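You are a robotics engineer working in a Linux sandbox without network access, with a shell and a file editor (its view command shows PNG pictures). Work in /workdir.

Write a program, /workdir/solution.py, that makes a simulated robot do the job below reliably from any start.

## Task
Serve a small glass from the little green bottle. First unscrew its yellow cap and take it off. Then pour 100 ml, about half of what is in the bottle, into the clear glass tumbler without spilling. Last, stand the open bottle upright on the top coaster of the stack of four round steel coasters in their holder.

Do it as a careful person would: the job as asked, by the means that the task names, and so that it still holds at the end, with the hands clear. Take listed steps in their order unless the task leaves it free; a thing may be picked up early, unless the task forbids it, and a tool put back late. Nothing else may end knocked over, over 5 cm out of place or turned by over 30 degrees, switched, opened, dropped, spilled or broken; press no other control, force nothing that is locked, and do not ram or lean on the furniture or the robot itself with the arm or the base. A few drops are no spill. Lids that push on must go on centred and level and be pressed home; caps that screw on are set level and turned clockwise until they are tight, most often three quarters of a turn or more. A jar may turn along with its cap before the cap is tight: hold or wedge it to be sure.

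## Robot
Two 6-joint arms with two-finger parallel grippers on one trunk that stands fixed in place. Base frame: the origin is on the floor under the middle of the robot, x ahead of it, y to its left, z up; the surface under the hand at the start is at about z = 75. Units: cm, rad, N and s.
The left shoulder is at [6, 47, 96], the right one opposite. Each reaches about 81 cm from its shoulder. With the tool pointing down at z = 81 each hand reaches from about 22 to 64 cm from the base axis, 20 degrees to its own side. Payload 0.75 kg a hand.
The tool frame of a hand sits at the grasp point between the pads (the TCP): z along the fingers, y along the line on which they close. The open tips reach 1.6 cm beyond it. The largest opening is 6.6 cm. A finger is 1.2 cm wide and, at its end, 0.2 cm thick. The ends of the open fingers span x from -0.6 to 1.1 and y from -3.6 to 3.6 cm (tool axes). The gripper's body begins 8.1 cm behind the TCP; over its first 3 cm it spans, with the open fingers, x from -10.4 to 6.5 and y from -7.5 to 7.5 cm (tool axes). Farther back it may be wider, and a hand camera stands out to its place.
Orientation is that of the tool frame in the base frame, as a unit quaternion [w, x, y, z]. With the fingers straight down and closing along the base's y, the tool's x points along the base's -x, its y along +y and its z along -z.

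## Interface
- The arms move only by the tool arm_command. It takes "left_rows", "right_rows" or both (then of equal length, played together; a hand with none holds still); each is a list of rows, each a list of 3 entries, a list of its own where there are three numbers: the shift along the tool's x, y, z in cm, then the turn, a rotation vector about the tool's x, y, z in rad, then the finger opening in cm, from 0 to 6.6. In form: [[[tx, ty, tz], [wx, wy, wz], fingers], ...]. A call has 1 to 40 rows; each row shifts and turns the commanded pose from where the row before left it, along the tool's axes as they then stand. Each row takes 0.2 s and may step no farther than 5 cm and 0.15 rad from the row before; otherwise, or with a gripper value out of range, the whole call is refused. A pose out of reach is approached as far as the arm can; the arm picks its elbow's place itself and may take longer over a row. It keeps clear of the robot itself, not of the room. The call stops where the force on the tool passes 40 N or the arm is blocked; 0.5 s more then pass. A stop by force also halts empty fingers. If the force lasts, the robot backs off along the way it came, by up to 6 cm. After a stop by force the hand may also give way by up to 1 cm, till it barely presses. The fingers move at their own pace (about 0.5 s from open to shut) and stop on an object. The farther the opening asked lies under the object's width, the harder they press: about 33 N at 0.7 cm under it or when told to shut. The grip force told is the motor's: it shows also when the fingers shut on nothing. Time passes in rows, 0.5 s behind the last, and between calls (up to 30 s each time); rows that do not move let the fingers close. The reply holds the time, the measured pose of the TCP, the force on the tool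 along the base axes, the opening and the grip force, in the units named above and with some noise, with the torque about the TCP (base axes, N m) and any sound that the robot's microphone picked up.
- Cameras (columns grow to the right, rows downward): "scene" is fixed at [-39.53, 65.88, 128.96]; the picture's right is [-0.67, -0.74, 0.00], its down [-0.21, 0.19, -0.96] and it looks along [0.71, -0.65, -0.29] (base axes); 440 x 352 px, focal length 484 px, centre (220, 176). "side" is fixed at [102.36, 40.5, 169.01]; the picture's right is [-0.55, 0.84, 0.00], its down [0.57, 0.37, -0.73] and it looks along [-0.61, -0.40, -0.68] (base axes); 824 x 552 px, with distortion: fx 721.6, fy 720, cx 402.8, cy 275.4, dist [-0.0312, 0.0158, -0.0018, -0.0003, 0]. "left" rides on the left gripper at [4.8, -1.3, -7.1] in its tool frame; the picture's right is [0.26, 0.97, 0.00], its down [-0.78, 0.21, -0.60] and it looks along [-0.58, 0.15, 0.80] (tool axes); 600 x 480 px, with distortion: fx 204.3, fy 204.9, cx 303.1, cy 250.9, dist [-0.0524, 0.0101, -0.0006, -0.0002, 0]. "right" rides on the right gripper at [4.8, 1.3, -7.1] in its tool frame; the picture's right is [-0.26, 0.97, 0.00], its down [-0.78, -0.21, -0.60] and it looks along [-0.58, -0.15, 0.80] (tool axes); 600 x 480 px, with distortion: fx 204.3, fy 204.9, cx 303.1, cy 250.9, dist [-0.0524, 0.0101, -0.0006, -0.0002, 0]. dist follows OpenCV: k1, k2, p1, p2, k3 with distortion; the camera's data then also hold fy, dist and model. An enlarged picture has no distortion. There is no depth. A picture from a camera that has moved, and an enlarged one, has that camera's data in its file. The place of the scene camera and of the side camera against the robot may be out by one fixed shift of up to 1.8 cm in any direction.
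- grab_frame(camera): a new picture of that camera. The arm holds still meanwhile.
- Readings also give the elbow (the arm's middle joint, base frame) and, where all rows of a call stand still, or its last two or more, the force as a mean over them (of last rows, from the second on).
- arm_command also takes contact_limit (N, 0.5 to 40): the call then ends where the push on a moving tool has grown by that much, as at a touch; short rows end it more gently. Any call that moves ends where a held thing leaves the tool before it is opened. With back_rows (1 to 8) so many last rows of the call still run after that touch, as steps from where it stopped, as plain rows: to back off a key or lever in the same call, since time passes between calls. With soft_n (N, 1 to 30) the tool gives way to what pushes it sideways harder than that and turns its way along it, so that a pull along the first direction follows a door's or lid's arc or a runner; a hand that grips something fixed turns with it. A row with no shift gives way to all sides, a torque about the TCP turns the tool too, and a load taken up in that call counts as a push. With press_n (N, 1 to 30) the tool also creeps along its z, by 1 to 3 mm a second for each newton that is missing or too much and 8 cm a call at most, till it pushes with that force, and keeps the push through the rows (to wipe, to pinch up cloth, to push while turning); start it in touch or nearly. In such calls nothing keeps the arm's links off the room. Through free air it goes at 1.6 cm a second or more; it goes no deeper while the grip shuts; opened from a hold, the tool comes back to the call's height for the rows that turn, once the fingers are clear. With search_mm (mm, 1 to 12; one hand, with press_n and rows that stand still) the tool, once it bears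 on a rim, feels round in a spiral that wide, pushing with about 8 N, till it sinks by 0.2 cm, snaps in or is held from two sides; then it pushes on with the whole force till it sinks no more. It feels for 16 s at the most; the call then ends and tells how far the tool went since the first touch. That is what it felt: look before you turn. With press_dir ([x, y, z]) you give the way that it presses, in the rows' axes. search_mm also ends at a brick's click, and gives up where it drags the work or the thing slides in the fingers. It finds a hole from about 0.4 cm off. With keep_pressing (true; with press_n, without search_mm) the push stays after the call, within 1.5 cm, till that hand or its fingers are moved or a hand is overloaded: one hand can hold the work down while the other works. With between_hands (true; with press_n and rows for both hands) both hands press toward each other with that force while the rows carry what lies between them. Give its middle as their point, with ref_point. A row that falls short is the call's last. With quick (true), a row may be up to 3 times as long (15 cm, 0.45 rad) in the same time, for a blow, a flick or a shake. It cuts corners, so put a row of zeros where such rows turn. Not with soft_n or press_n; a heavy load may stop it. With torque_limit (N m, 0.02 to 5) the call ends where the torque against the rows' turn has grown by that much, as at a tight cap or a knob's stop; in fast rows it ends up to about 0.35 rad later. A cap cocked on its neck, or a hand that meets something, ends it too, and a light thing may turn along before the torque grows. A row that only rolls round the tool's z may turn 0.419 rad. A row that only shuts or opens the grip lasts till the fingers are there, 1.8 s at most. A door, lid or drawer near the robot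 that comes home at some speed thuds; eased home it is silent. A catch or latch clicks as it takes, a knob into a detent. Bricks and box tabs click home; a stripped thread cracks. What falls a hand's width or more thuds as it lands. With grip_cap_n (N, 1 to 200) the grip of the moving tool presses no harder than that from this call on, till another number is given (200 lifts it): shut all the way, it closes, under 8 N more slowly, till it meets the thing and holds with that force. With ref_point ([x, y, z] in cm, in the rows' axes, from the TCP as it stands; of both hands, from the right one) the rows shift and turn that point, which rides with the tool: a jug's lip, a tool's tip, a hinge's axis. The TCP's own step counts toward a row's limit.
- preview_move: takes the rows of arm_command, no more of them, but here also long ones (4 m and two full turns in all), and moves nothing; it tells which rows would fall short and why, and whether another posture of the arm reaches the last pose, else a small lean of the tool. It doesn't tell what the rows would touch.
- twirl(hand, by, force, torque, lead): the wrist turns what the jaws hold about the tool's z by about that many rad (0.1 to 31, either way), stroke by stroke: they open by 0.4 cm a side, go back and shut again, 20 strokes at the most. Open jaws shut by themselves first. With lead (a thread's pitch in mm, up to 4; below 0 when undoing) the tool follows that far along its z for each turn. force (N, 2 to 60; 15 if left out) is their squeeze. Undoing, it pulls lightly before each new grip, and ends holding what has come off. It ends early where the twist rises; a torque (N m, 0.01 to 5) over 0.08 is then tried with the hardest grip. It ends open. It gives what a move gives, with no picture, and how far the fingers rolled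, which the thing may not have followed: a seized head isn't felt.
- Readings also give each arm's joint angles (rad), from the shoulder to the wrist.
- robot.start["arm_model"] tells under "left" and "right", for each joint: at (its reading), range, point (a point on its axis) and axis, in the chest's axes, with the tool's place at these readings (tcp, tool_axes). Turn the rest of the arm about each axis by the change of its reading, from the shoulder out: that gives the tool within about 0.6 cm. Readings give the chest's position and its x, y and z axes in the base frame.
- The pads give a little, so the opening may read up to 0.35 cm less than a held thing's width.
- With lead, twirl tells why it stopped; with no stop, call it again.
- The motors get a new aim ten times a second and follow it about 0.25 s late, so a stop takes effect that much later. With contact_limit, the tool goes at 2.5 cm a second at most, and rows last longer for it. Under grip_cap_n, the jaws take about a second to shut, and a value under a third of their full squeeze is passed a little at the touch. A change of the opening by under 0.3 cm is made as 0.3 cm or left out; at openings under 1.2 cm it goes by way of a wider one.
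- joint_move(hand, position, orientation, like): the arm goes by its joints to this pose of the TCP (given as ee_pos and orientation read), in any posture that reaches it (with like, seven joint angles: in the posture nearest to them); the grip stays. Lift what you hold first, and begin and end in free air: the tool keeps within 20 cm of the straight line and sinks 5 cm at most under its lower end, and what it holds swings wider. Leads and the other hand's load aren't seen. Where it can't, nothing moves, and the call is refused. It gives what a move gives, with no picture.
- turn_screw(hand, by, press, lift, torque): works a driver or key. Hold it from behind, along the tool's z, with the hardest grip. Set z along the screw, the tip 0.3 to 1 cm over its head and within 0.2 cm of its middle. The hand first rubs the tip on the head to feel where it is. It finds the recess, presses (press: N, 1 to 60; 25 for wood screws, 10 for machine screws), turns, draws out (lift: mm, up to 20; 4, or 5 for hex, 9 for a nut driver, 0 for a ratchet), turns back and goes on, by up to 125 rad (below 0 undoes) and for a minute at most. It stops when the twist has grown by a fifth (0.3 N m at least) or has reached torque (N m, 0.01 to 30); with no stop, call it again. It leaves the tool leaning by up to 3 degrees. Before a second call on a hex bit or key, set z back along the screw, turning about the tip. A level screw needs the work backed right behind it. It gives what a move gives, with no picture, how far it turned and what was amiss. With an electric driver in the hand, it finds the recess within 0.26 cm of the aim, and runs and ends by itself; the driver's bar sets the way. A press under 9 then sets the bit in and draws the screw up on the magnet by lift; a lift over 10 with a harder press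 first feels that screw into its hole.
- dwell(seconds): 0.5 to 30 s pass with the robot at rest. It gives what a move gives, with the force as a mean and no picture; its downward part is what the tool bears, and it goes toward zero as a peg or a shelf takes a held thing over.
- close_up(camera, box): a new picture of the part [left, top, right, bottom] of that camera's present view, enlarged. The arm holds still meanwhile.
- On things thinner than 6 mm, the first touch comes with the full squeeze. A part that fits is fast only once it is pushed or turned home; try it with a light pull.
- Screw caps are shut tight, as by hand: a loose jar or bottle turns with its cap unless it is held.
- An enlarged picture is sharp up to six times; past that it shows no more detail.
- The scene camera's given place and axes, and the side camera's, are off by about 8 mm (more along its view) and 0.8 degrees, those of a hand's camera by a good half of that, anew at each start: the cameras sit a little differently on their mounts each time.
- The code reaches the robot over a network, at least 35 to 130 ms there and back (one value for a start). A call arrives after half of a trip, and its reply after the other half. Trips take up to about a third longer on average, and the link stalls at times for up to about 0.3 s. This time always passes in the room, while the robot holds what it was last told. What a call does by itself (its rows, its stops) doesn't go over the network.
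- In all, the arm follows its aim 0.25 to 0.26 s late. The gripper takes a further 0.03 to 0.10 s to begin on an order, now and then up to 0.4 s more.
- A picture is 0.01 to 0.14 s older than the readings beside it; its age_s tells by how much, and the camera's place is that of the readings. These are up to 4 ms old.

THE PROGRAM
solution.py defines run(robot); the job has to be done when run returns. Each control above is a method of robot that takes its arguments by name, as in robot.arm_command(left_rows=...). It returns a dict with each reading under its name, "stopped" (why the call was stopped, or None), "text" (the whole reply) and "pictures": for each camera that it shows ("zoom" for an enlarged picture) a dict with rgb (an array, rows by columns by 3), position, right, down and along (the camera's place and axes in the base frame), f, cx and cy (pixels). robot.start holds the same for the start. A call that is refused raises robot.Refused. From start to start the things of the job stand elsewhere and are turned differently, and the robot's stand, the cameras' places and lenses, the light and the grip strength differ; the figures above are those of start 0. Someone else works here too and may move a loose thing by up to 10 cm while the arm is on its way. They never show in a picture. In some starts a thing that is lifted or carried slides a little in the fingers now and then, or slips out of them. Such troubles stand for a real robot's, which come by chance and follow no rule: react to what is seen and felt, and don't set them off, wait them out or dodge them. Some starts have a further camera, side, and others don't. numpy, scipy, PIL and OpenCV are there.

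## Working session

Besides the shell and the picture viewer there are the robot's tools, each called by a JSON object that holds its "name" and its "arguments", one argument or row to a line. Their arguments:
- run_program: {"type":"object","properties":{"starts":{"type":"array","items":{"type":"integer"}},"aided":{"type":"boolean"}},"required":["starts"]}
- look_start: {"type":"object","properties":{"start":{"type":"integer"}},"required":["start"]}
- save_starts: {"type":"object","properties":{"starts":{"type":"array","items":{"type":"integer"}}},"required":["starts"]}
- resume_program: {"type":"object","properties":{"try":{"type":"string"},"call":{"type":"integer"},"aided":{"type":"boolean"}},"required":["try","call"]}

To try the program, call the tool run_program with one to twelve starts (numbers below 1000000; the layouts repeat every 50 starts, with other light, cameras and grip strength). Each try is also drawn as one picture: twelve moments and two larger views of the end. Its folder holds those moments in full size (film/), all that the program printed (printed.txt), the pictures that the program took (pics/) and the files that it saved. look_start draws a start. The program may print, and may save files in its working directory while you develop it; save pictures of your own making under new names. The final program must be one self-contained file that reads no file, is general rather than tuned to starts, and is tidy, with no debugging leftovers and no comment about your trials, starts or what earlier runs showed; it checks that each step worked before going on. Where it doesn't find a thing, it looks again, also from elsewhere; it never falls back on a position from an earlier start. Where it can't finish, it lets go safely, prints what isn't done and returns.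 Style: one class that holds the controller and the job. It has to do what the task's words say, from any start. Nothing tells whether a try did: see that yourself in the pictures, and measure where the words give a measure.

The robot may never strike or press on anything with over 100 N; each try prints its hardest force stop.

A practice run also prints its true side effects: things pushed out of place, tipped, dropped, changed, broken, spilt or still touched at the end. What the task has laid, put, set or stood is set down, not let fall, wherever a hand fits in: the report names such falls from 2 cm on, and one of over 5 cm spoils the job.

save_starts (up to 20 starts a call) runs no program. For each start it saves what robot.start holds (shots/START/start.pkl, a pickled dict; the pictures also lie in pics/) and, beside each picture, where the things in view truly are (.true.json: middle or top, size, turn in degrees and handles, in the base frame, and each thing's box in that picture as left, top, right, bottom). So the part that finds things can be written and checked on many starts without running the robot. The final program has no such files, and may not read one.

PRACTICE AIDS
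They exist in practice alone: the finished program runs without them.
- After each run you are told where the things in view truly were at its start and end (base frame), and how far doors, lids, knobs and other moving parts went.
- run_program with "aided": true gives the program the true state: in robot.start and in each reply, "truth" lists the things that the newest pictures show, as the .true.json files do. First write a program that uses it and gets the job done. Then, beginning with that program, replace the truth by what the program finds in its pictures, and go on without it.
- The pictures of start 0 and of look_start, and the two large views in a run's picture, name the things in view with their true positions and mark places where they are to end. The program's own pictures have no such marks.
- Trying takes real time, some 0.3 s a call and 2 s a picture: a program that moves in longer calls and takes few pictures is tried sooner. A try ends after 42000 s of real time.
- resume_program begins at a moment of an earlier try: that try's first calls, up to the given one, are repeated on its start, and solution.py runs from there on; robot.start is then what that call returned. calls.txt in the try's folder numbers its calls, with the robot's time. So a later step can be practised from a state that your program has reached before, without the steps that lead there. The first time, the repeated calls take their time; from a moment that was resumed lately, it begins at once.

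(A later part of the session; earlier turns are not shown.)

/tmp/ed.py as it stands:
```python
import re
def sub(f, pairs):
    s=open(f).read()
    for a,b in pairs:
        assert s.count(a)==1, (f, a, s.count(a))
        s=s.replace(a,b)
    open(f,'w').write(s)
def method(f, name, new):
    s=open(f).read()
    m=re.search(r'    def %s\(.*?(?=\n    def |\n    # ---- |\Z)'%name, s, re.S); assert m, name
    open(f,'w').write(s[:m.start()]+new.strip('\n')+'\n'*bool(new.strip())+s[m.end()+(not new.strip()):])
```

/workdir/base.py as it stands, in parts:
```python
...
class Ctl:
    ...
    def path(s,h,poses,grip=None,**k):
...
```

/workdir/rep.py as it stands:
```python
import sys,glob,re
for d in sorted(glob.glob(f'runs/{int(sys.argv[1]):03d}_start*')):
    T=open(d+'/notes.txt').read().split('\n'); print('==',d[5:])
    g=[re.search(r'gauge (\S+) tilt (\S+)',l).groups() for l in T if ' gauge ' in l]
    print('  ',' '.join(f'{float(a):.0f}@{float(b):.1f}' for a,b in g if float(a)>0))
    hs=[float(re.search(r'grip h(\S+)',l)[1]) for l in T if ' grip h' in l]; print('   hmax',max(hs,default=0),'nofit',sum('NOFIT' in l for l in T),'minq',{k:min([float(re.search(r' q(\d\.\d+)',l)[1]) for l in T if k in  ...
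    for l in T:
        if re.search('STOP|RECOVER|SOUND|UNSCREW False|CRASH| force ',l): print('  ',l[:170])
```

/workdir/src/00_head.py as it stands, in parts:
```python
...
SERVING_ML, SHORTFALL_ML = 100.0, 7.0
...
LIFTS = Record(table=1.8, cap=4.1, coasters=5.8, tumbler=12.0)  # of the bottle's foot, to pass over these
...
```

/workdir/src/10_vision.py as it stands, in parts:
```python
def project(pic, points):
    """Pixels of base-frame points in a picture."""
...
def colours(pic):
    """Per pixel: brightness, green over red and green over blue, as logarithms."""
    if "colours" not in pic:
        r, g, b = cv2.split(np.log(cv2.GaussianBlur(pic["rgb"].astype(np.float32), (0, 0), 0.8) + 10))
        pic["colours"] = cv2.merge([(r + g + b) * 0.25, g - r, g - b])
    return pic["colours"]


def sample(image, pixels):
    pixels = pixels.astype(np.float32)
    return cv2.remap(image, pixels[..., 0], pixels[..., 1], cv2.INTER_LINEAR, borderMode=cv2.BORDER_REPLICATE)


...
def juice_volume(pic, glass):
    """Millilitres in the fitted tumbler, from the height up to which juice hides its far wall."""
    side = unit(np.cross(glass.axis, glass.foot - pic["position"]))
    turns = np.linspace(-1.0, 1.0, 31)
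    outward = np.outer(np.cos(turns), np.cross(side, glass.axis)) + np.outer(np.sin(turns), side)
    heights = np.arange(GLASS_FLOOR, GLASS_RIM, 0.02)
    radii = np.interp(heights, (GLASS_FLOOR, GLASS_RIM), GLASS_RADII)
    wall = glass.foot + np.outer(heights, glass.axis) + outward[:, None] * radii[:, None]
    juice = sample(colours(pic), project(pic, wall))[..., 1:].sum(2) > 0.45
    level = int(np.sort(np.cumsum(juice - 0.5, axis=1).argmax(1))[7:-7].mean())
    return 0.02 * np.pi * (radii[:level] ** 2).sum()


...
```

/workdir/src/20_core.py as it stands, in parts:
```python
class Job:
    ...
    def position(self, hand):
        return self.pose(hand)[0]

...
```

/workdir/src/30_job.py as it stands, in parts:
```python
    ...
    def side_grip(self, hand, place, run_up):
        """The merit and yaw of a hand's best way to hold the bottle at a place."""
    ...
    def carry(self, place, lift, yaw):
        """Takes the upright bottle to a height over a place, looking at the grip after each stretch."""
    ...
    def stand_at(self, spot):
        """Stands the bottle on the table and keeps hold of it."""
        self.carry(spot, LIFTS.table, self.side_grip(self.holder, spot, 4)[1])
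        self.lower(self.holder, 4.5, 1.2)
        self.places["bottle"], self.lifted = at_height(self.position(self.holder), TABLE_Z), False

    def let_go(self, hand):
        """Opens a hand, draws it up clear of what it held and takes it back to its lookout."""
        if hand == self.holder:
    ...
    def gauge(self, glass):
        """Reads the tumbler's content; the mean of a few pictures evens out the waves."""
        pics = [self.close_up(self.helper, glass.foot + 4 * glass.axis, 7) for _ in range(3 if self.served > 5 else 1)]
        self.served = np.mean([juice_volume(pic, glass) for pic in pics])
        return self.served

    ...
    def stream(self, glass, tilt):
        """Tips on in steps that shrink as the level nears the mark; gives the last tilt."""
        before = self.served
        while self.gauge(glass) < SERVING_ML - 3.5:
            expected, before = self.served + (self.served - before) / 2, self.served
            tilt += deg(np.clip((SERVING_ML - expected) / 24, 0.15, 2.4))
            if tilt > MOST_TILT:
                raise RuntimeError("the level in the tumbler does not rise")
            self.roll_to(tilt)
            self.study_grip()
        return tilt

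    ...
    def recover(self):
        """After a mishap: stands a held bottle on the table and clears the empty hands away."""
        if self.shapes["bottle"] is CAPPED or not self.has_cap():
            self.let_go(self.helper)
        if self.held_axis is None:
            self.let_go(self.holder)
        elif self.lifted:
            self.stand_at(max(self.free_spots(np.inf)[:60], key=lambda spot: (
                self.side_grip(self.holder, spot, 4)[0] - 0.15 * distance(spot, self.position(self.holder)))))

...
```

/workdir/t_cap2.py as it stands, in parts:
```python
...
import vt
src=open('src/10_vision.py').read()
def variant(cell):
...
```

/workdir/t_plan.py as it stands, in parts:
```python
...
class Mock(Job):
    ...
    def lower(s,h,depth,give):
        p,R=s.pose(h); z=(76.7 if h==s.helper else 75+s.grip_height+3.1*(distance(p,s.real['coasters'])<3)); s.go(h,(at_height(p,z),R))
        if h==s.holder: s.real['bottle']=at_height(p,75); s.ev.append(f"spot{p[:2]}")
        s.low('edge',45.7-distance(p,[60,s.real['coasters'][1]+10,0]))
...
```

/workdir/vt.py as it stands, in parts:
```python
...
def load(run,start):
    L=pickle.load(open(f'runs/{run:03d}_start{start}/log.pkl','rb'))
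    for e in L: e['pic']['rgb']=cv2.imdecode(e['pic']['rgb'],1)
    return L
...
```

```bash
cd /workdir && cat > /tmp/e4.py <<'EOF'
import sys; sys.path.insert(0,'/tmp')
from ed import *
sub('src/10_vision.py',[
('''    juice = sample(colours(pic), project(pic, wall))[..., 1:].sum(2) > 0.45
    level = int(np.sort(np.cumsum(juice - 0.5, axis=1).argmax(1))[7:-7].mean())
''','''    _, over_red, over_blue = cv2.split(sample(colours(pic), project(pic, wall)))
    juice = (over_red + over_blue > 0.45) & (over_red < 0.15)
    levels = np.sort(np.cumsum(juice - 0.5, axis=1).argmax(1))
    level = int(levels[12:-4].mean())  # reflections and the bottle in front can only make a level too low
''')])
sub('src/30_job.py',[
('''        while self.gauge(glass) < SERVING_ML - 3.5:
''','''        while self.gauge(glass) < SERVING_ML:
'''),
('''np.clip((SERVING_ML - expected) / 24, 0.15, 2.4)''','''np.clip((SERVING_ML + 3 - expected) / 24, 0.2, 2.4)'''),
('''        self.carry(spot, LIFTS.table, self.side_grip(self.holder, spot, 4)[1])
        self.lower(self.holder, 4.5, 1.2)
''','''        self.carry(spot, LIFTS.table, self.side_grip(self.holder, spot, 4)[1])
        self.set_down()

    def set_down(self):
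        self.lower(self.holder, 4.5, 1.2)
'''),
('''        elif self.lifted:
            self.stand_at(''','''        elif self.lifted and self.position(self.holder)[2] - self.grip_height < self.floor + 1:
            self.set_down()
        elif self.lifted:
            self.stand_at('''),
])
EOF
python3 /tmp/e4.py; python3 t_plan.py | grep -c ERR; ./mk.sh exp_wet.py
```

```text
0
1160 solution.py
```

{"name": "run_program", "arguments": {
  "starts": [10,14,16,17,18,20,21,22,24],
  "aided": true
}}

```text
start 10: the program ran to its end; ended at 242 s after 233 calls; force stops 0; side effects: none; picture: runs/025_start10/film.png
truly, at the start (base frame, cm): smoothie bottle middle [48.3, -0.4, 82.4], turned -79.0 degrees; tumbler middle [43.8, -9.5, 79.6], turned -2.0 degrees; steel coaster middle [46.0, 14.0, 77.7], turned -90.0 degrees; lid middle [48.3, -0.4, 89.4], turned -79.0 degrees; paper tissue middle [27.3, 37.5, 87.3], its own corners [[26.3, 39.9, 81.0], [28.1, 34.9, 81.0], [28.4, 34.6, 93.5], [26.4, 40.6, 93.5]], 5% lying open; steel coaster middle [46.0, 14.0, 77.0], turned -90.0 degrees; steel coaster middle [46.0, 14.0, 76.3], turned -90.0 degrees; steel coaster middle [46.0, 14.0, 75.6], turned -90.0 degrees; coaster holder middle [46.0, 14.0, 76.8], turned -90.0 degrees; tissue box middle [27.2, 37.5, 81.4], turned -70.0 degrees
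truly, at the end (base frame, cm): smoothie bottle middle [46.3, 13.7, 85.5], turned -58.0 degrees; tumbler middle [43.8, -9.5, 79.6], turned -2.0 degrees; steel coaster middle [46.0, 13.9, 77.7], turned -90.0 degrees; lid middle [32.5, -1.7, 75.7], turned 158.0 degrees; paper tissue middle [27.3, 37.5, 87.3], its own corners [[26.3, 39.9, 81.0], [28.1, 34.9, 81.0], [28.4, 34.6, 93.5], [26.4, 40.6, 93.5]], 5% lying open; steel coaster middle [46.0, 13.9, 77.0], turned -90.0 degrees; steel coaster middle [46.0, 14.0, 76.3], turned -90.0 degrees; steel coaster middle [46.0, 14.0, 75.6], turned -90.0 degrees; coaster holder middle [46.0, 14.0, 76.8], turned -90.0 degrees; tissue box middle [27.2, 37.5, 81.4], turned -70.0 degrees; marble paperweight middle [63.5, 20.6, 78.6], turned -80.0 degrees; potted ivy middle [37.0, 58.2, 84.1], turned -90.0 degrees
truly, parts that move: near keyboard escape key slides from 0 (shut) to 4 (open) mm: -0 at the start, -0 to -0 on the way, -0 at the end; near keyboard accent key slides from 0 (shut) to 4 (open) mm: -0 at the start, -0 to -0 on the way, -0 at the end; near keyboard tab key slides from 0 (shut) to 4 (open) mm: -0 at the start, -0 to -0 on the way, -0 at the end; near keyboard caps key slides from 0 (shut) to 4 (open) mm: -0 at the start, -0 to -0 on the way, -0 at the end; near keyboard ctrl key slides from 0 (shut) to 4 (open) mm: -0 at the start, -0 to -0 on the way, -0 at the end; near keyboard shift key slides from 0 (shut) to 4 (open) mm: -0 at the start, -0 to -0 on the way, -0 at the end; near keyboard one key slides from 0 (shut) to 4 (open) mm: -0 at the start, -0 to -0 on the way, -0 at the end; near keyboard fn key slides from 0 (shut) to 4 (open) mm: -0 at the start, -0 to -0 on the way, -0 at the end
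About 102 ml are in the tumbler.
Done: unscrewing the cap
Done: pouring 100 ml
Done: standing the bottle on the coasters

start 14: the program ran to its end; ended at 248 s after 229 calls; force stops 0; side effects: none; picture: runs/025_start14/film.png
truly, at the start (base frame, cm): smoothie bottle middle [34.4, 1.9, 82.4], turned 150.0 degrees; tumbler middle [50.6, -3.0, 79.6], turned 167.0 degrees; steel coaster middle [46.0, 19.0, 77.7], turned -90.0 degrees; lid middle [34.4, 1.9, 89.4], turned 150.0 degrees; steel coaster middle [46.0, 19.0, 77.0], turned -90.0 degrees; steel coaster middle [46.0, 19.0, 76.3], turned -90.0 degrees; steel coaster middle [46.0, 19.0, 75.6], turned -90.0 degrees; coaster holder middle [46.0, 19.0, 76.8], turned -90.0 degrees; paper tissue middle [27.3, 42.5, 87.3], its own corners [[26.3, 44.9, 81.0], [28.1, 39.9, 81.0], [28.4, 39.6, 93.5], [26.4, 45.6, 93.5]], 5% lying open; tissue box middle [27.2, 42.5, 81.4], turned -70.0 degrees; marble paperweight middle [63.5, 29.2, 78.6], turned -80.0 degrees
truly, at the end (base frame, cm): smoothie bottle middle [46.3, 18.6, 85.5], turned -167.0 degrees; tumbler middle [50.6, -3.0, 79.6], turned 167.0 degrees; steel coaster middle [46.0, 18.9, 77.7], turned -90.0 degrees; lid middle [37.9, -5.8, 75.7], turned -160.0 degrees; steel coaster middle [46.0, 18.9, 77.0], turned -90.0 degrees; steel coaster middle [46.0, 19.0, 76.3], turned -90.0 degrees; steel coaster middle [46.0, 19.0, 75.6], turned -90.0 degrees; coaster holder middle [46.0, 19.0, 76.8], turned -90.0 degrees; paper tissue middle [27.3, 42.5, 87.3], its own corners [[26.3, 44.9, 81.0], [28.1, 39.9, 81.0], [28.4, 39.6, 93.5], [26.4, 45.6, 93.5]], 5% lying open; tissue box middle [27.2, 42.5, 81.4], turned -70.0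 degrees; marble paperweight middle [63.5, 29.2, 78.6], turned -80.0 degrees; near keyboard ctrl key middle [76.3, 8.5, 76.9], slid to -0.0 (shut 0.0, open 0.4)
truly, parts that move: near keyboard ctrl key slides from 0 (shut) to 4 (open) mm: -0 at the start, -0 to -0 on the way, -0 at the end; near keyboard caps key slides from 0 (shut) to 4 (open) mm: -0 at the start, -0 to -0 on the way, -0 at the end; near keyboard accent key slides from 0 (shut) to 4 (open) mm: -0 at the start, -0 to -0 on the way, -0 at the end; near keyboard tab key slides from 0 (shut) to 4 (open) mm: -0 at the start, -0 to -0 on the way, -0 at the end; near keyboard shift key slides from 0 (shut) to 4 (open) mm: -0 at the start, -0 to -0 on the way, -0 at the end; near keyboard fn key slides from 0 (shut) to 4 (open) mm: -0 at the start, -0 to -0 on the way, -0 at the end; near keyboard alt key slides from 0 (shut) to 4 (open) mm: -0 at the start, -0 to -0 on the way, -0 at the end; near keyboard escape key slides from 0 (shut) to 4 (open) mm: -0 at the start, -0 to -0 on the way, -0 at the end
About 99 ml are in the tumbler.
Done: unscrewing the cap
Done: pouring 100 ml
Done: standing the bottle on the coasters

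start 16: the program ran to its end; ended at 290 s after 270 calls; force stops 0; side effects: none; picture: runs/025_start16/film.png
truly, at the start (base frame, cm): smoothie bottle middle [36.8, 5.6, 82.4], turned -85.0 degrees; tumbler middle [48.4, 3.2, 79.6], turned -33.0 degrees; steel coaster middle [46.0, 19.0, 77.7], turned -90.0 degrees; lid middle [36.8, 5.6, 89.4], turned -85.0 degrees; paper tissue middle [27.3, 42.5, 87.3], its own corners [[26.3, 44.9, 81.0], [28.1, 39.9, 81.0], [28.5, 39.6, 93.5], [26.4, 45.6, 93.5]], 5% lying open; tissue box middle [27.2, 42.5, 81.4], turned -70.0 degrees; steel coaster middle [46.0, 19.0, 77.0], turned -90.0 degrees; steel coaster middle [46.0, 19.0, 76.3], turned -90.0 degrees; steel coaster middle [46.0, 19.0, 75.6], turned -90.0 degrees; coaster holder middle [46.0, 19.0, 76.8], turned -90.0 degrees
truly, at the end (base frame, cm): smoothie bottle middle [46.2, 18.9, 85.5], turned -54.0 degrees; tumbler middle [48.4, 3.2, 79.6], turned -33.0 degrees; steel coaster middle [46.1, 18.9, 77.7], turned -90.0 degrees; lid middle [35.3, -4.4, 75.7], turned -32.0 degrees; steel coaster middle [46.1, 18.9, 77.0], turned -90.0 degrees; steel coaster middle [46.1, 18.9, 76.3], turned -90.0 degrees; steel coaster middle [46.0, 19.0, 75.6], turned -90.0 degrees; coaster holder middle [46.0, 19.0, 76.8], turned -90.0 degrees; paper tissue middle [27.3, 42.5, 87.3], its own corners [[26.3, 44.9, 81.0], [28.1, 39.9, 81.0], [28.5, 39.6, 93.5], [26.4, 45.6, 93.5]], 5% lying open; marble paperweight middle [63.5, 17.3, 78.6], turned -80.0 degrees; tissue box middle [27.2, 42.5, 81.4], turned -70.0 degrees; near keyboard escape key middle [75.9, 6.7, 77.2], slid to -0.0 (shut 0.0, open 0.4); near keyboard caps key middle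 [76.7, 0.4, 77.0], slid to -0.0 (shut 0.0, open 0.4); near keyboard ctrl key middle [76.3, -3.4, 76.9], slid to -0.0 (shut 0.0, open 0.4); near keyboard shift key middle [77.2, -1.5, 76.9], slid to -0.0 (shut 0.0, open 0.4); near keyboard function one key middle [78.1, 6.8, 77.2], slid to -0.0 (shut 0.0, open 0.4)
truly, parts that move: desk lamp arm turns from 0 (shut) to 60 (open) degrees: -0 at the start, -0 to -0 on the way, -0 at the end; wooden lamp tag turns from -8 (shut) to 68 (open) degrees: -0 at the start, -0 to -0 on the way, -0 at the end; near keyboard escape key slides from 0 (shut) to 4 (open) mm: -0 at the start, -0 to -0 on the way, -0 at the end; near keyboard accent key slides from 0 (shut) to 4 (open) mm: -0 at the start, -0 to -0 on the way, -0 at the end; near keyboard tab key slides from 0 (shut) to 4 (open) mm: -0 at the start, -0 to -0 on the way, -0 at the end; near keyboard caps key slides from 0 (shut) to 4 (open) mm: -0 at the start, -0 to -0 on the way, -0 at the end; near keyboard one key slides from 0 (shut) to 4 (open) mm: -0 at the start, -0 to -0 on the way, -0 at the end; near keyboard ctrl key slides from 0 (shut) to 4 (open) mm: -0 at the start, -0 to -0 on the way, -0 at the end
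Mishap: the bottle has slid in the fingers
About 98 ml are in the tumbler.
Done: unscrewing the cap
Done: pouring 100 ml
Done: standing the bottle on the coasters

start 17: the program ran to its end; ended at 275 s after 254 calls; force stops 0; side effects: none; picture: runs/025_start17/film.png
truly, at the start (base frame, cm): smoothie bottle middle [41.0, 6.7, 82.4], turned 132.0 degrees; tumbler middle [52.7, -1.4, 79.6], turned 26.0 degrees; steel coaster middle [46.0, 19.0, 77.7], turned -90.0 degrees; lid middle [41.0, 6.7, 89.4], turned 132.0 degrees; paper tissue middle [27.3, 42.5, 87.3], its own corners [[26.3, 44.9, 81.0], [28.1, 39.9, 81.0], [28.5, 39.6, 93.5], [26.4, 45.6, 93.5]], 5% lying open; steel coaster middle [46.0, 19.0, 77.0], turned -90.0 degrees; steel coaster middle [46.0, 19.0, 76.3], turned -90.0 degrees; steel coaster middle [46.0, 19.0, 75.6], turned -90.0 degrees; coaster holder middle [46.0, 19.0, 76.8], turned -90.0 degrees; tissue box middle [27.2, 42.5, 81.4], turned -70.0 degrees; marble paperweight middle [63.5, 24.2, 78.6], turned -80.0 degrees; potted ivy middle [37.0, 63.2, 84.1], turned -90.0 degrees
truly, at the end (base frame, cm): smoothie bottle middle [46.2, 18.7, 85.5], turned 141.0 degrees; tumbler middle [52.7, -1.4, 79.6], turned 26.0 degrees; steel coaster middle [46.0, 19.0, 77.7], turned -90.0 degrees; lid middle [36.9, -5.9, 75.7], turned 147.0 degrees; steel coaster middle [46.0, 19.0, 77.0], turned -90.0 degrees; steel coaster middle [46.0, 19.0, 76.3], turned -90.0 degrees; steel coaster middle [46.0, 19.0, 75.6], turned -90.0 degrees; coaster holder middle [46.0, 19.0, 76.8], turned -90.0 degrees; paper tissue middle [27.3, 42.5, 87.3], its own corners [[26.3, 44.9, 81.0], [28.1, 39.9, 81.0], [28.5, 39.6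, 93.5], [26.4, 45.6, 93.5]], 5% lying open; tissue box middle [27.2, 42.5, 81.4], turned -70.0 degrees; marble paperweight middle [63.5, 24.2, 78.6], turned -80.0 degrees; near keyboard ctrl key middle [76.3, 3.5, 76.9], slid to -0.0 (shut 0.0, open 0.4); near keyboard accent key middle [75.9, 11.1, 77.1], slid to -0.0 (shut 0.0, open 0.4); near keyboard tab key middle [76.4, 9.2, 77.0], slid to -0.0 (shut 0.0, open 0.4); near keyboard caps key middle [76.7, 7.3, 77.0], slid to -0.0 (shut 0.0, open 0.4); near keyboard escape key middle [75.9, 13.6, 77.2], slid to -0.0 (shut 0.0, open 0.4)
truly, parts that move: desk lamp arm turns from 0 (shut) to 60 (open) degrees: -0 at the start, -0 to -0 on the way, -0 at the end; wooden lamp tag turns from -8 (shut) to 68 (open) degrees: -0 at the start, -0 to -0 on the way, -0 at the end; near keyboard accent key slides from 0 (shut) to 4 (open) mm: -0 at the start, -0 to -0 on the way, -0 at the end; near keyboard escape key slides from 0 (shut) to 4 (open) mm: -0 at the start, -0 to -0 on the way, -0 at the end; near keyboard tab key slides from 0 (shut) to 4 (open) mm: -0 at the start, -0 to -0 on the way, -0 at the end; near keyboard caps key slides from 0 (shut) to 4 (open) mm: -0 at the start, -0 to -0 on the way, -0 at the end; near keyboard ctrl key slides from 0 (shut) to 4 (open) mm: -0 at the start, -0 to -0 on the way, -0 at the end; near keyboard shift key slides from 0 (shut) to 4 (open) mm: -0 at the start, -0 to -0 on the way, -0 at the end
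About 98 ml are in the tumbler.
Done: unscrewing the cap
Done: pouring 100 ml
Done: standing the bottle on the coasters

start 18: the program ran to its end; ended at 252 s after 232 calls; force stops 0; side effects: none; picture: runs/025_start18/film.png
truly, at the start (base frame, cm): smoothie bottle middle [40.9, 1.6, 82.4], turned 37.0 degrees; tumbler middle [58.9, 8.0, 79.6], turned -47.0 degrees; steel coaster middle [46.0, 19.0, 77.7], turned -90.0 degrees; lid middle [40.9, 1.6, 89.4], turned 37.0 degrees; paper tissue middle [27.3, 42.5, 87.3], its own corners [[26.3, 44.9, 81.0], [28.1, 39.9, 81.0], [28.4, 39.6, 93.5], [26.4, 45.6, 93.5]], 5% lying open; steel coaster middle [46.0, 19.0, 77.0], turned -90.0 degrees; steel coaster middle [46.0, 19.0, 76.3], turned -90.0 degrees; steel coaster middle [46.0, 19.0, 75.6], turned -90.0 degrees; coaster holder middle [46.0, 19.0, 76.8], turned -90.0 degrees; tissue box middle [27.2, 42.5, 81.4], turned -70.0 degrees
truly, at the end (base frame, cm): smoothie bottle middle [46.2, 19.0, 85.5], turned 70.0 degrees; tumbler middle [58.9, 8.0, 79.6], turned -47.0 degrees; steel coaster middle [46.0, 19.0, 77.7], turned -90.0 degrees; lid middle [37.3, -5.7, 75.7], turned 170.0 degrees; steel coaster middle [46.0, 19.0, 77.0], turned -90.0 degrees; steel coaster middle [46.0, 19.0, 76.3], turned -90.0 degrees; steel coaster middle [46.0, 19.0, 75.6], turned -90.0 degrees; coaster holder middle [46.0, 19.0, 76.8], turned -90.0 degrees; paper tissue middle [27.3, 42.5, 87.3], its own corners [[26.3, 44.9, 81.0], [28.1, 39.9, 81.0], [28.4, 39.6, 93.5], [26.4, 45.6, 93.5]], 5% lying open; tissue box middle [27.2, 42.5, 81.4], turned -70.0 degrees; marble paperweight middle [63.5, 27.2, 78.6], turned -80.0 degrees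; near keyboard ctrl key middle [76.3, 6.5, 76.9], slid to -0.0 (shut 0.0, open 0.4); near keyboard accent key middle [75.9, 14.1, 77.1], slid to -0.0 (shut 0.0, open 0.4); near keyboard caps key middle [76.7, 10.4, 77.0], slid to -0.0 (shut 0.0, open 0.4); near keyboard tab key middle [76.4, 12.2, 77.0], slid to -0.0 (shut 0.0, open 0.4); near keyboard shift key middle [77.2, 8.5, 76.9], slid to -0.0 (shut 0.0, open 0.4)
truly, parts that move: near keyboard accent key slides from 0 (shut) to 4 (open) mm: -0 at the start, -0 to -0 on the way, -0 at the end; near keyboard tab key slides from 0 (shut) to 4 (open) mm: -0 at the start, -0 to -0 on the way, -0 at the end; near keyboard escape key slides from 0 (shut) to 4 (open) mm: -0 at the start, -0 to -0 on the way, -0 at the end; near keyboard caps key slides from 0 (shut) to 4 (open) mm: -0 at the start, -0 to -0 on the way, -0 at the end; near keyboard shift key slides from 0 (shut) to 4 (open) mm: -0 at the start, -0 to -0 on the way, -0 at the end; near keyboard function one key slides from 0 (shut) to 4 (open) mm: -0 at the start, -0 to -0 on the way, -0 at the end; near keyboard function two key slides from 0 (shut) to 4 (open) mm: -0 at the start, -0 to -0 on the way, -0 at the end; near keyboard ctrl key slides from 0 (shut) to 4 (open) mm: -0 at the start, -0 to -0 on the way, -0 at the end
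About 103 ml are in the tumbler.
Done: unscrewing the cap
Done: pouring 100 ml
Done: standing the bottle on the coasters

start 20: the program ran to its end; ended at 291 s after 259 calls; force stops 0; side effects: none; picture: runs/025_start20/film.png
truly, at the start (base frame, cm): smoothie bottle middle [48.4, -6.5, 82.4], turned 168.0 degrees; tumbler middle [59.1, -6.1, 79.6], turned 42.0 degrees; steel coaster middle [46.0, 19.0, 77.7], turned -90.0 degrees; lid middle [48.4, -6.5, 89.4], turned 168.0 degrees; steel coaster middle [46.0, 19.0, 77.0], turned -90.0 degrees; steel coaster middle [46.0, 19.0, 76.3], turned -90.0 degrees; paper tissue middle [27.3, 42.5, 87.3], its own corners [[26.3, 44.9, 81.0], [28.1, 39.9, 81.0], [28.4, 39.6, 93.5], [26.4, 45.6, 93.5]], 5% lying open; steel coaster middle [46.0, 19.0, 75.6], turned -90.0 degrees; coaster holder middle [46.0, 19.0, 76.8], turned -90.0 degrees; tissue box middle [27.2, 42.5, 81.4], turned -70.0 degrees; marble paperweight middle [63.5, 12.7, 78.6], turned -80.0 degrees
truly, at the end (base frame, cm): smoothie bottle middle [46.0, 18.8, 85.5], turned -158.0 degrees; tumbler middle [59.1, -6.1, 79.6], turned 42.0 degrees; steel coaster middle [46.0, 18.9, 77.7], turned -91.0 degrees; lid middle [38.3, 6.4, 75.7], turned -2.0 degrees; steel coaster middle [46.0, 19.0, 77.0], turned -91.0 degrees; steel coaster middle [46.0, 19.0, 76.3], turned -90.0 degrees; steel coaster middle [46.0, 19.0, 75.6], turned -90.0 degrees; coaster holder middle [46.0, 19.0, 76.8], turned -90.0 degrees; paper tissue middle [27.3, 42.5, 87.3], its own corners [[26.3, 44.9, 81.0], [28.1, 39.9, 81.0], [28.4, 39.6, 93.5], [26.4, 45.6, 93.5]], 5% lying open; marble paperweight middle [63.5, 12.7, 78.6], turned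 -80.0 degrees; tissue box middle [27.2, 42.5, 81.4], turned -70.0 degrees; near keyboard escape key middle [75.9, 2.1, 77.2], slid to -0.0 (shut 0.0, open 0.4); near keyboard accent key middle [75.9, -0.4, 77.1], slid to -0.0 (shut 0.0, open 0.4); near keyboard ctrl key middle [76.3, -8.0, 76.9], slid to -0.0 (shut 0.0, open 0.4); near keyboard shift key middle [77.2, -6.0, 76.9], slid to -0.0 (shut 0.0, open 0.4)
truly, parts that move: near keyboard ctrl key slides from 0 (shut) to 4 (open) mm: -0 at the start, -0 to -0 on the way, -0 at the end; near keyboard caps key slides from 0 (shut) to 4 (open) mm: -0 at the start, -0 to -0 on the way, -0 at the end; near keyboard shift key slides from 0 (shut) to 4 (open) mm: -0 at the start, -0 to -0 on the way, -0 at the end; near keyboard tab key slides from 0 (shut) to 4 (open) mm: -0 at the start, -0 to -0 on the way, -0 at the end; near keyboard accent key slides from 0 (shut) to 4 (open) mm: -0 at the start, -0 to -0 on the way, -0 at the end; near keyboard fn key slides from 0 (shut) to 4 (open) mm: -0 at the start, -0 to -0 on the way, -0 at the end; near keyboard escape key slides from 0 (shut) to 4 (open) mm: -0 at the start, -0 to -0 on the way, -0 at the end; near keyboard one key slides from 0 (shut) to 4 (open) mm: -0 at the start, -0 to -0 on the way, -0 at the end
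About 98 ml are in the tumbler.
Done: unscrewing the cap
Done: pouring 100 ml
Done: standing the bottle on the coasters

start 21: the program ran to its end; ended at 238 s after 218 calls; force stops 0; side effects: none; picture: runs/025_start21/film.png
truly, at the start (base frame, cm): smoothie bottle middle [33.1, -9.4, 82.4], turned -15.0 degrees; tumbler middle [50.7, -1.4, 79.6], turned 99.0 degrees; steel coaster middle [46.0, 14.0, 77.7], turned -90.0 degrees; lid middle [33.1, -9.4, 89.4], turned -15.0 degrees; paper tissue middle [27.3, 37.5, 87.3], its own corners [[26.3, 39.9, 81.0], [28.1, 34.9, 81.0], [28.4, 34.6, 93.5], [26.4, 40.6, 93.5]], 5% lying open; steel coaster middle [46.0, 14.0, 77.0], turned -90.0 degrees; steel coaster middle [46.0, 14.0, 76.3], turned -90.0 degrees; steel coaster middle [46.0, 14.0, 75.6], turned -90.0 degrees; coaster holder middle [46.0, 14.0, 76.8], turned -90.0 degrees; tissue box middle [27.2, 37.5, 81.4], turned -70.0 degrees; marble paperweight middle [58.0, 16.0, 78.6], turned -80.0 degrees
truly, at the end (base frame, cm): smoothie bottle middle [46.1, 13.8, 85.5], turned 35.0 degrees; tumbler middle [50.7, -1.4, 79.6], turned 99.0 degrees; steel coaster middle [46.0, 14.0, 77.7], turned -90.0 degrees; lid middle [35.9, -4.4, 75.7], turned 9.0 degrees; paper tissue middle [27.3, 37.5, 87.3], its own corners [[26.3, 39.9, 81.0], [28.1, 34.9, 81.0], [28.4, 34.6, 93.5], [26.4, 40.6, 93.5]], 5% lying open; steel coaster middle [46.0, 14.0, 77.0], turned -90.0 degrees; steel coaster middle [46.0, 14.0, 76.3], turned -90.0 degrees; steel coaster middle [46.0, 14.0, 75.6], turned -90.0 degrees; coaster holder middle [46.0, 14.0, 76.8], turned -90.0 degrees; marble paperweight middle [58.0, 16.0, 78.6], turned -80.0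 degrees; tissue box middle [27.2, 37.5, 81.4], turned -70.0 degrees; near keyboard accent key middle [70.4, 2.9, 77.1], slid to -0.0 (shut 0.0, open 0.4); near keyboard escape key middle [70.4, 5.4, 77.2], slid to -0.0 (shut 0.0, open 0.4); near keyboard tab key middle [70.9, 1.0, 77.0], slid to -0.0 (shut 0.0, open 0.4); near keyboard ctrl key middle [70.8, -4.7, 76.9], slid to -0.0 (shut 0.0, open 0.4); near keyboard caps key middle [71.2, -0.8, 77.0], slid to -0.0 (shut 0.0, open 0.4)
truly, parts that move: near keyboard accent key slides from 0 (shut) to 4 (open) mm: -0 at the start, -0 to -0 on the way, -0 at the end; near keyboard escape key slides from 0 (shut) to 4 (open) mm: -0 at the start, -0 to -0 on the way, -0 at the end; near keyboard tab key slides from 0 (shut) to 4 (open) mm: -0 at the start, -0 to -0 on the way, -0 at the end; near keyboard ctrl key slides from 0 (shut) to 4 (open) mm: -0 at the start, -0 to -0 on the way, -0 at the end; near keyboard caps key slides from 0 (shut) to 4 (open) mm: -0 at the start, -0 to -0 on the way, -0 at the end; near keyboard shift key slides from 0 (shut) to 4 (open) mm: -0 at the start, -0 to -0 on the way, -0 at the end; near keyboard one key slides from 0 (shut) to 4 (open) mm: -0 at the start, -0 to -0 on the way, -0 at the end; near keyboard fn key slides from 0 (shut) to 4 (open) mm: -0 at the start, -0 to -0 on the way, -0 at the end
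About 101 ml are in the tumbler.
Done: unscrewing the cap
Done: pouring 100 ml
Done: standing the bottle on the coasters

start 22: the program ran to its end; ended at 273 s after 240 calls; force stops 0; side effects: none; picture: runs/025_start22/film.png
truly, at the start (base frame, cm): smoothie bottle middle [39.8, 1.3, 82.4], turned -135.0 degrees; tumbler middle [52.8, -2.6, 79.6], turned -157.0 degrees; steel coaster middle [46.0, 14.0, 77.7], turned -90.0 degrees; lid middle [39.8, 1.3, 89.4], turned -135.0 degrees; paper tissue middle [27.3, 37.5, 87.3], its own corners [[26.3, 39.9, 81.0], [28.1, 34.9, 81.0], [28.4, 34.6, 93.5], [26.4, 40.6, 93.5]], 5% lying open; tissue box middle [27.2, 37.5, 81.4], turned -70.0 degrees; steel coaster middle [46.0, 14.0, 77.0], turned -90.0 degrees; steel coaster middle [46.0, 14.0, 76.3], turned -90.0 degrees; steel coaster middle [46.0, 14.0, 75.6], turned -90.0 degrees; coaster holder middle [46.0, 14.0, 76.8], turned -90.0 degrees
truly, at the end (base frame, cm): smoothie bottle middle [46.1, 13.9, 85.5], turned -117.0 degrees; tumbler middle [52.8, -2.6, 79.6], turned -158.0 degrees; steel coaster middle [46.0, 14.0, 77.7], turned -90.0 degrees; lid middle [37.5, -5.6, 75.7], turned -110.0 degrees; paper tissue middle [27.3, 37.5, 87.3], its own corners [[26.3, 39.9, 81.0], [28.1, 34.9, 81.0], [28.4, 34.6, 93.5], [26.4, 40.6, 93.5]], 5% lying open; steel coaster middle [46.0, 14.0, 77.0], turned -90.0 degrees; steel coaster middle [46.0, 14.0, 76.3], turned -90.0 degrees; steel coaster middle [46.0, 14.0, 75.6], turned -90.0 degrees; coaster holder middle [46.0, 14.0, 76.8], turned -90.0 degrees; tissue box middle [27.2, 37.5, 81.4], turned -70.0 degrees; marble paperweight middle [63.5, 12.5, 78.6], turned -80.0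 degrees; potted ivy middle [37.0, 58.2, 84.1], turned -90.0 degrees
truly, parts that move: desk lamp arm turns from 0 (shut) to 60 (open) degrees: -0 at the start, -0 to -0 on the way, -0 at the end; wooden lamp tag turns from -8 (shut) to 68 (open) degrees: -0 at the start, -0 to -0 on the way, -0 at the end; near keyboard escape key slides from 0 (shut) to 4 (open) mm: -0 at the start, -0 to -0 on the way, -0 at the end; near keyboard accent key slides from 0 (shut) to 4 (open) mm: -0 at the start, -0 to -0 on the way, -0 at the end; steel waste bin lid turns from 0 (shut) to 95 (open) degrees: -0 at the start, -0 to -0 on the way, -0 at the end; near keyboard tab key slides from 0 (shut) to 4 (open) mm: -0 at the start, -0 to -0 on the way, -0 at the end; near keyboard caps key slides from 0 (shut) to 4 (open) mm: -0 at the start, -0 to -0 on the way, -0 at the end; near keyboard one key slides from 0 (shut) to 4 (open) mm: -0 at the start, -0 to -0 on the way, -0 at the end
About 98 ml are in the tumbler.
Done: unscrewing the cap
Done: pouring 100 ml
Done: standing the bottle on the coasters

start 24: the program ran to its end; ended at 242 s after 228 calls; force stops 0; side effects: none; picture: runs/025_start24/film.png
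truly, at the start (base frame, cm): smoothie bottle middle [45.8, 8.2, 82.4], turned -137.0 degrees; tumbler middle [53.0, -5.4, 79.6], turned 59.0 degrees; steel coaster middle [46.0, 19.0, 77.7], turned -90.0 degrees; lid middle [45.8, 8.2, 89.4], turned -137.0 degrees; paper tissue middle [27.3, 42.5, 87.3], its own corners [[26.3, 44.9, 81.0], [28.1, 39.9, 81.0], [28.4, 39.6, 93.5], [26.4, 45.6, 93.5]], 5% lying open; steel coaster middle [46.0, 19.0, 77.0], turned -90.0 degrees; steel coaster middle [46.0, 19.0, 76.3], turned -90.0 degrees; tissue box middle [27.2, 42.5, 81.4], turned -70.0 degrees; steel coaster middle [46.0, 19.0, 75.6], turned -90.0 degrees; coaster holder middle [46.0, 19.0, 76.8], turned -90.0 degrees
truly, at the end (base frame, cm): smoothie bottle middle [46.0, 18.7, 85.5], turned -106.0 degrees; tumbler middle [53.0, -5.4, 79.6], turned 59.0 degrees; steel coaster middle [46.0, 18.9, 77.7], turned -90.0 degrees; lid middle [37.0, -5.1, 75.7], turned -20.0 degrees; steel coaster middle [46.0, 18.9, 77.0], turned -90.0 degrees; steel coaster middle [46.0, 19.0, 76.3], turned -90.0 degrees; steel coaster middle [46.0, 19.0, 75.6], turned -90.0 degrees; coaster holder middle [46.0, 19.0, 76.8], turned -90.0 degrees; paper tissue middle [27.3, 42.5, 87.3], its own corners [[26.3, 44.9, 81.0], [28.1, 39.9, 81.0], [28.4, 39.6, 93.5], [26.4, 45.6, 93.5]], 5% lying open; tissue box middle [27.2, 42.5, 81.4], turned -70.0 degrees; marble paperweight middle [63.5, 27.1, 78.6], turned -80.0 degrees; near keyboard ctrl key middle [76.3, 6.4, 76.9], slid to -0.0 (shut 0.0, open 0.4); near keyboard caps key middle [76.7, 10.3, 77.0], slid to -0.0 (shut 0.0, open 0.4); near keyboard accent key middle [75.9, 14.0, 77.1], slid to -0.0 (shut 0.0, open 0.4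); near keyboard tab key middle [76.4, 12.1, 77.0], slid to -0.0 (shut 0.0, open 0.4); near keyboard shift key middle [77.2, 8.4, 76.9], slid to -0.0 (shut 0.0, open 0.4)
truly, parts that move: near keyboard escape key slides from 0 (shut) to 4 (open) mm: -0 at the start, -0 to -0 on the way, -0 at the end; near keyboard accent key slides from 0 (shut) to 4 (open) mm: -0 at the start, -0 to -0 on the way, -0 at the end; near keyboard tab key slides from 0 (shut) to 4 (open) mm: -0 at the start, -0 to -0 on the way, -0 at the end; near keyboard caps key slides from 0 (shut) to 4 (open) mm: -0 at the start, -0 to -0 on the way, -0 at the end; near keyboard ctrl key slides from 0 (shut) to 4 (open) mm: -0 at the start, -0 to -0 on the way, -0 at the end; near keyboard shift key slides from 0 (shut) to 4 (open) mm: -0 at the start, -0 to -0 on the way, -0 at the end; near keyboard one key slides from 0 (shut) to 4 (open) mm: -0 at the start, -0 to -0 on the way, -0 at the end; near keyboard fn key slides from 0 (shut) to 4 (open) mm: -0 at the start, -0 to -0 on the way, -0 at the end
About 101 ml are in the tumbler.
Done: unscrewing the cap
Done: pouring 100 ml
Done: standing the bottle on the coasters
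```

```bash
cd /workdir
python3 rep.py 25; python3 -c "
import pickle,glob,numpy as np
for d in sorted(glob.glob('runs/02[345]_start*')):
    L=pickle.load(open(d+'/log.pkl','rb')); prev=None; out=[]
    for e in L:
        t=e['truth'].get('tumbler')
        if not t: continue
        c=t['centre'][:2]+[t.get('turn',t.get('turned',t.get('turn_deg')))]
        if prev is not None and c!=prev: out.append((e['t'],e['tag'],c))
        prev=c
    if out: print(d,out[:4])
print(t)
"
```

```text
== 025_start10
   11@73.6 19@75.0 31@77.2 53@79.8 74@82.2 82@82.3 89@81.6 92@82.3 96@83.3 104@84.0 102@74.4
   hmax 5.29 nofit 0 minq {'refit': 0.47, 'cmp tum': 0.44, 'cmp coa': 0.58, ' bottle q': 0.57}
   [113.4 w242 p28]  force right 31 [32.42 -1.91 76.52] [ 1.04  1.04  1.06  0.01  1.04 -1.6 ]
   [114.2 w244 p28]  force right 36 [32.44 -1.9  76.51] [ 1.04  1.04  1.06  0.01  1.05 -1.6 ]
== 025_start14
   1@73.5 34@77.5 42@77.5 53@79.7 67@81.5 82@82.9 92@82.9 98@83.3 96@82.6 104@83.4 99@74.8
   hmax 5.59 nofit 0 minq {'refit': 0.36, 'cmp tum': 0.53, 'cmp coa': 0.53, ' bottle q': 0.56}
== 025_start16
   19@75.8 40@79.1 56@80.9 70@82.1 80@82.9 94@84.2 99@84.1 104@84.2 98@75.0
   hmax 7.37 nofit 0 minq {'refit': 0.44, 'cmp tum': 0.57, 'cmp coa': 0.61, ' bottle q': 0.6}
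   [50.8 w126 p23] RECOVER the bottle has slid in the fingers
== 025_start17
   1@70.7 16@73.7 27@74.9 42@77.3 59@79.5 70@80.2 83@82.1 92@81.4 94@81.4 95@82.1 94@81.5 102@82.3 98@73.5
   hmax 5.41 nofit 0 minq {'refit': 0.46, 'cmp tum': 0.59, 'cmp coa': 0.63, ' bottle q': 0.55}
== 025_start18
   12@72.9 30@75.9 44@77.4 69@79.9 82@80.6 84@79.9 87@80.8 90@80.9 93@81.4 99@82.8 103@82.8 103@73.2
   hmax 5.44 nofit 0 minq {'refit': 0.32, 'cmp tum': 0.56, 'cmp coa': 0.6, ' bottle q': 0.59}
   [248.8 w2922 p120] STOP arm_command None ['t: 248.8', "left hand out of reach, approached as far as the arm can: row 6 (row 6: the arm can't take that pose from this post
== 025_start20
   1@75.0 21@77.7 37@79.9 59@82.6 71@83.1 83@85.0 89@84.1 98@85.7 101@85.7 98@76.0
   hmax 5.4 nofit 0 minq {'refit': 0.37, 'cmp tum': 0.64, 'cmp coa': 0.57, ' bottle q': 0.41}
== 025_start21
   5@73.0 23@75.9 42@76.5 54@78.6 67@80.0 80@81.1 90@81.0 95@82.0 97@82.1 102@82.6 101@73.1
   hmax 5.35 nofit 0 minq {'refit': 0.44, 'cmp tum': 0.58, 'cmp coa': 0.62, ' bottle q': 0.49}
== 025_start22
   15@74.4 21@75.5 38@78.5 60@80.8 74@81.8 83@82.1 86@83.0 94@83.5 98@84.0 102@84.0 98@74.4
   hmax 6.01 nofit 0 minq {'refit': 0.36, 'cmp tum': 0.56, 'cmp coa': 0.54, ' bottle q': 0.61}
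   [270.7 w2899 p125] STOP arm_command None ['t: 270.7', "left hand out of reach, approached as far as the arm can: row 7 (row 7: the arm can't take that pose from this post
== 025_start24
   1@73.4 15@76.0 31@76.9 40@78.7 69@83.2 85@83.2 93@83.7 98@83.0 102@84.1 101@74.3
   hmax 5.41 nofit 0 minq {'refit': 0.37, 'cmp tum': 0.52, 'cmp coa': 0.52, ' bottle q': 0.54}
{'name': 'tumbler', 'centre': [53.0, -5.4, 79.6], 'size': [8.0, 7.8, 9.2], 'yaw': 59.0, 'tilt': 0, 'foot_top_z': [75.0, 84.2]}
```

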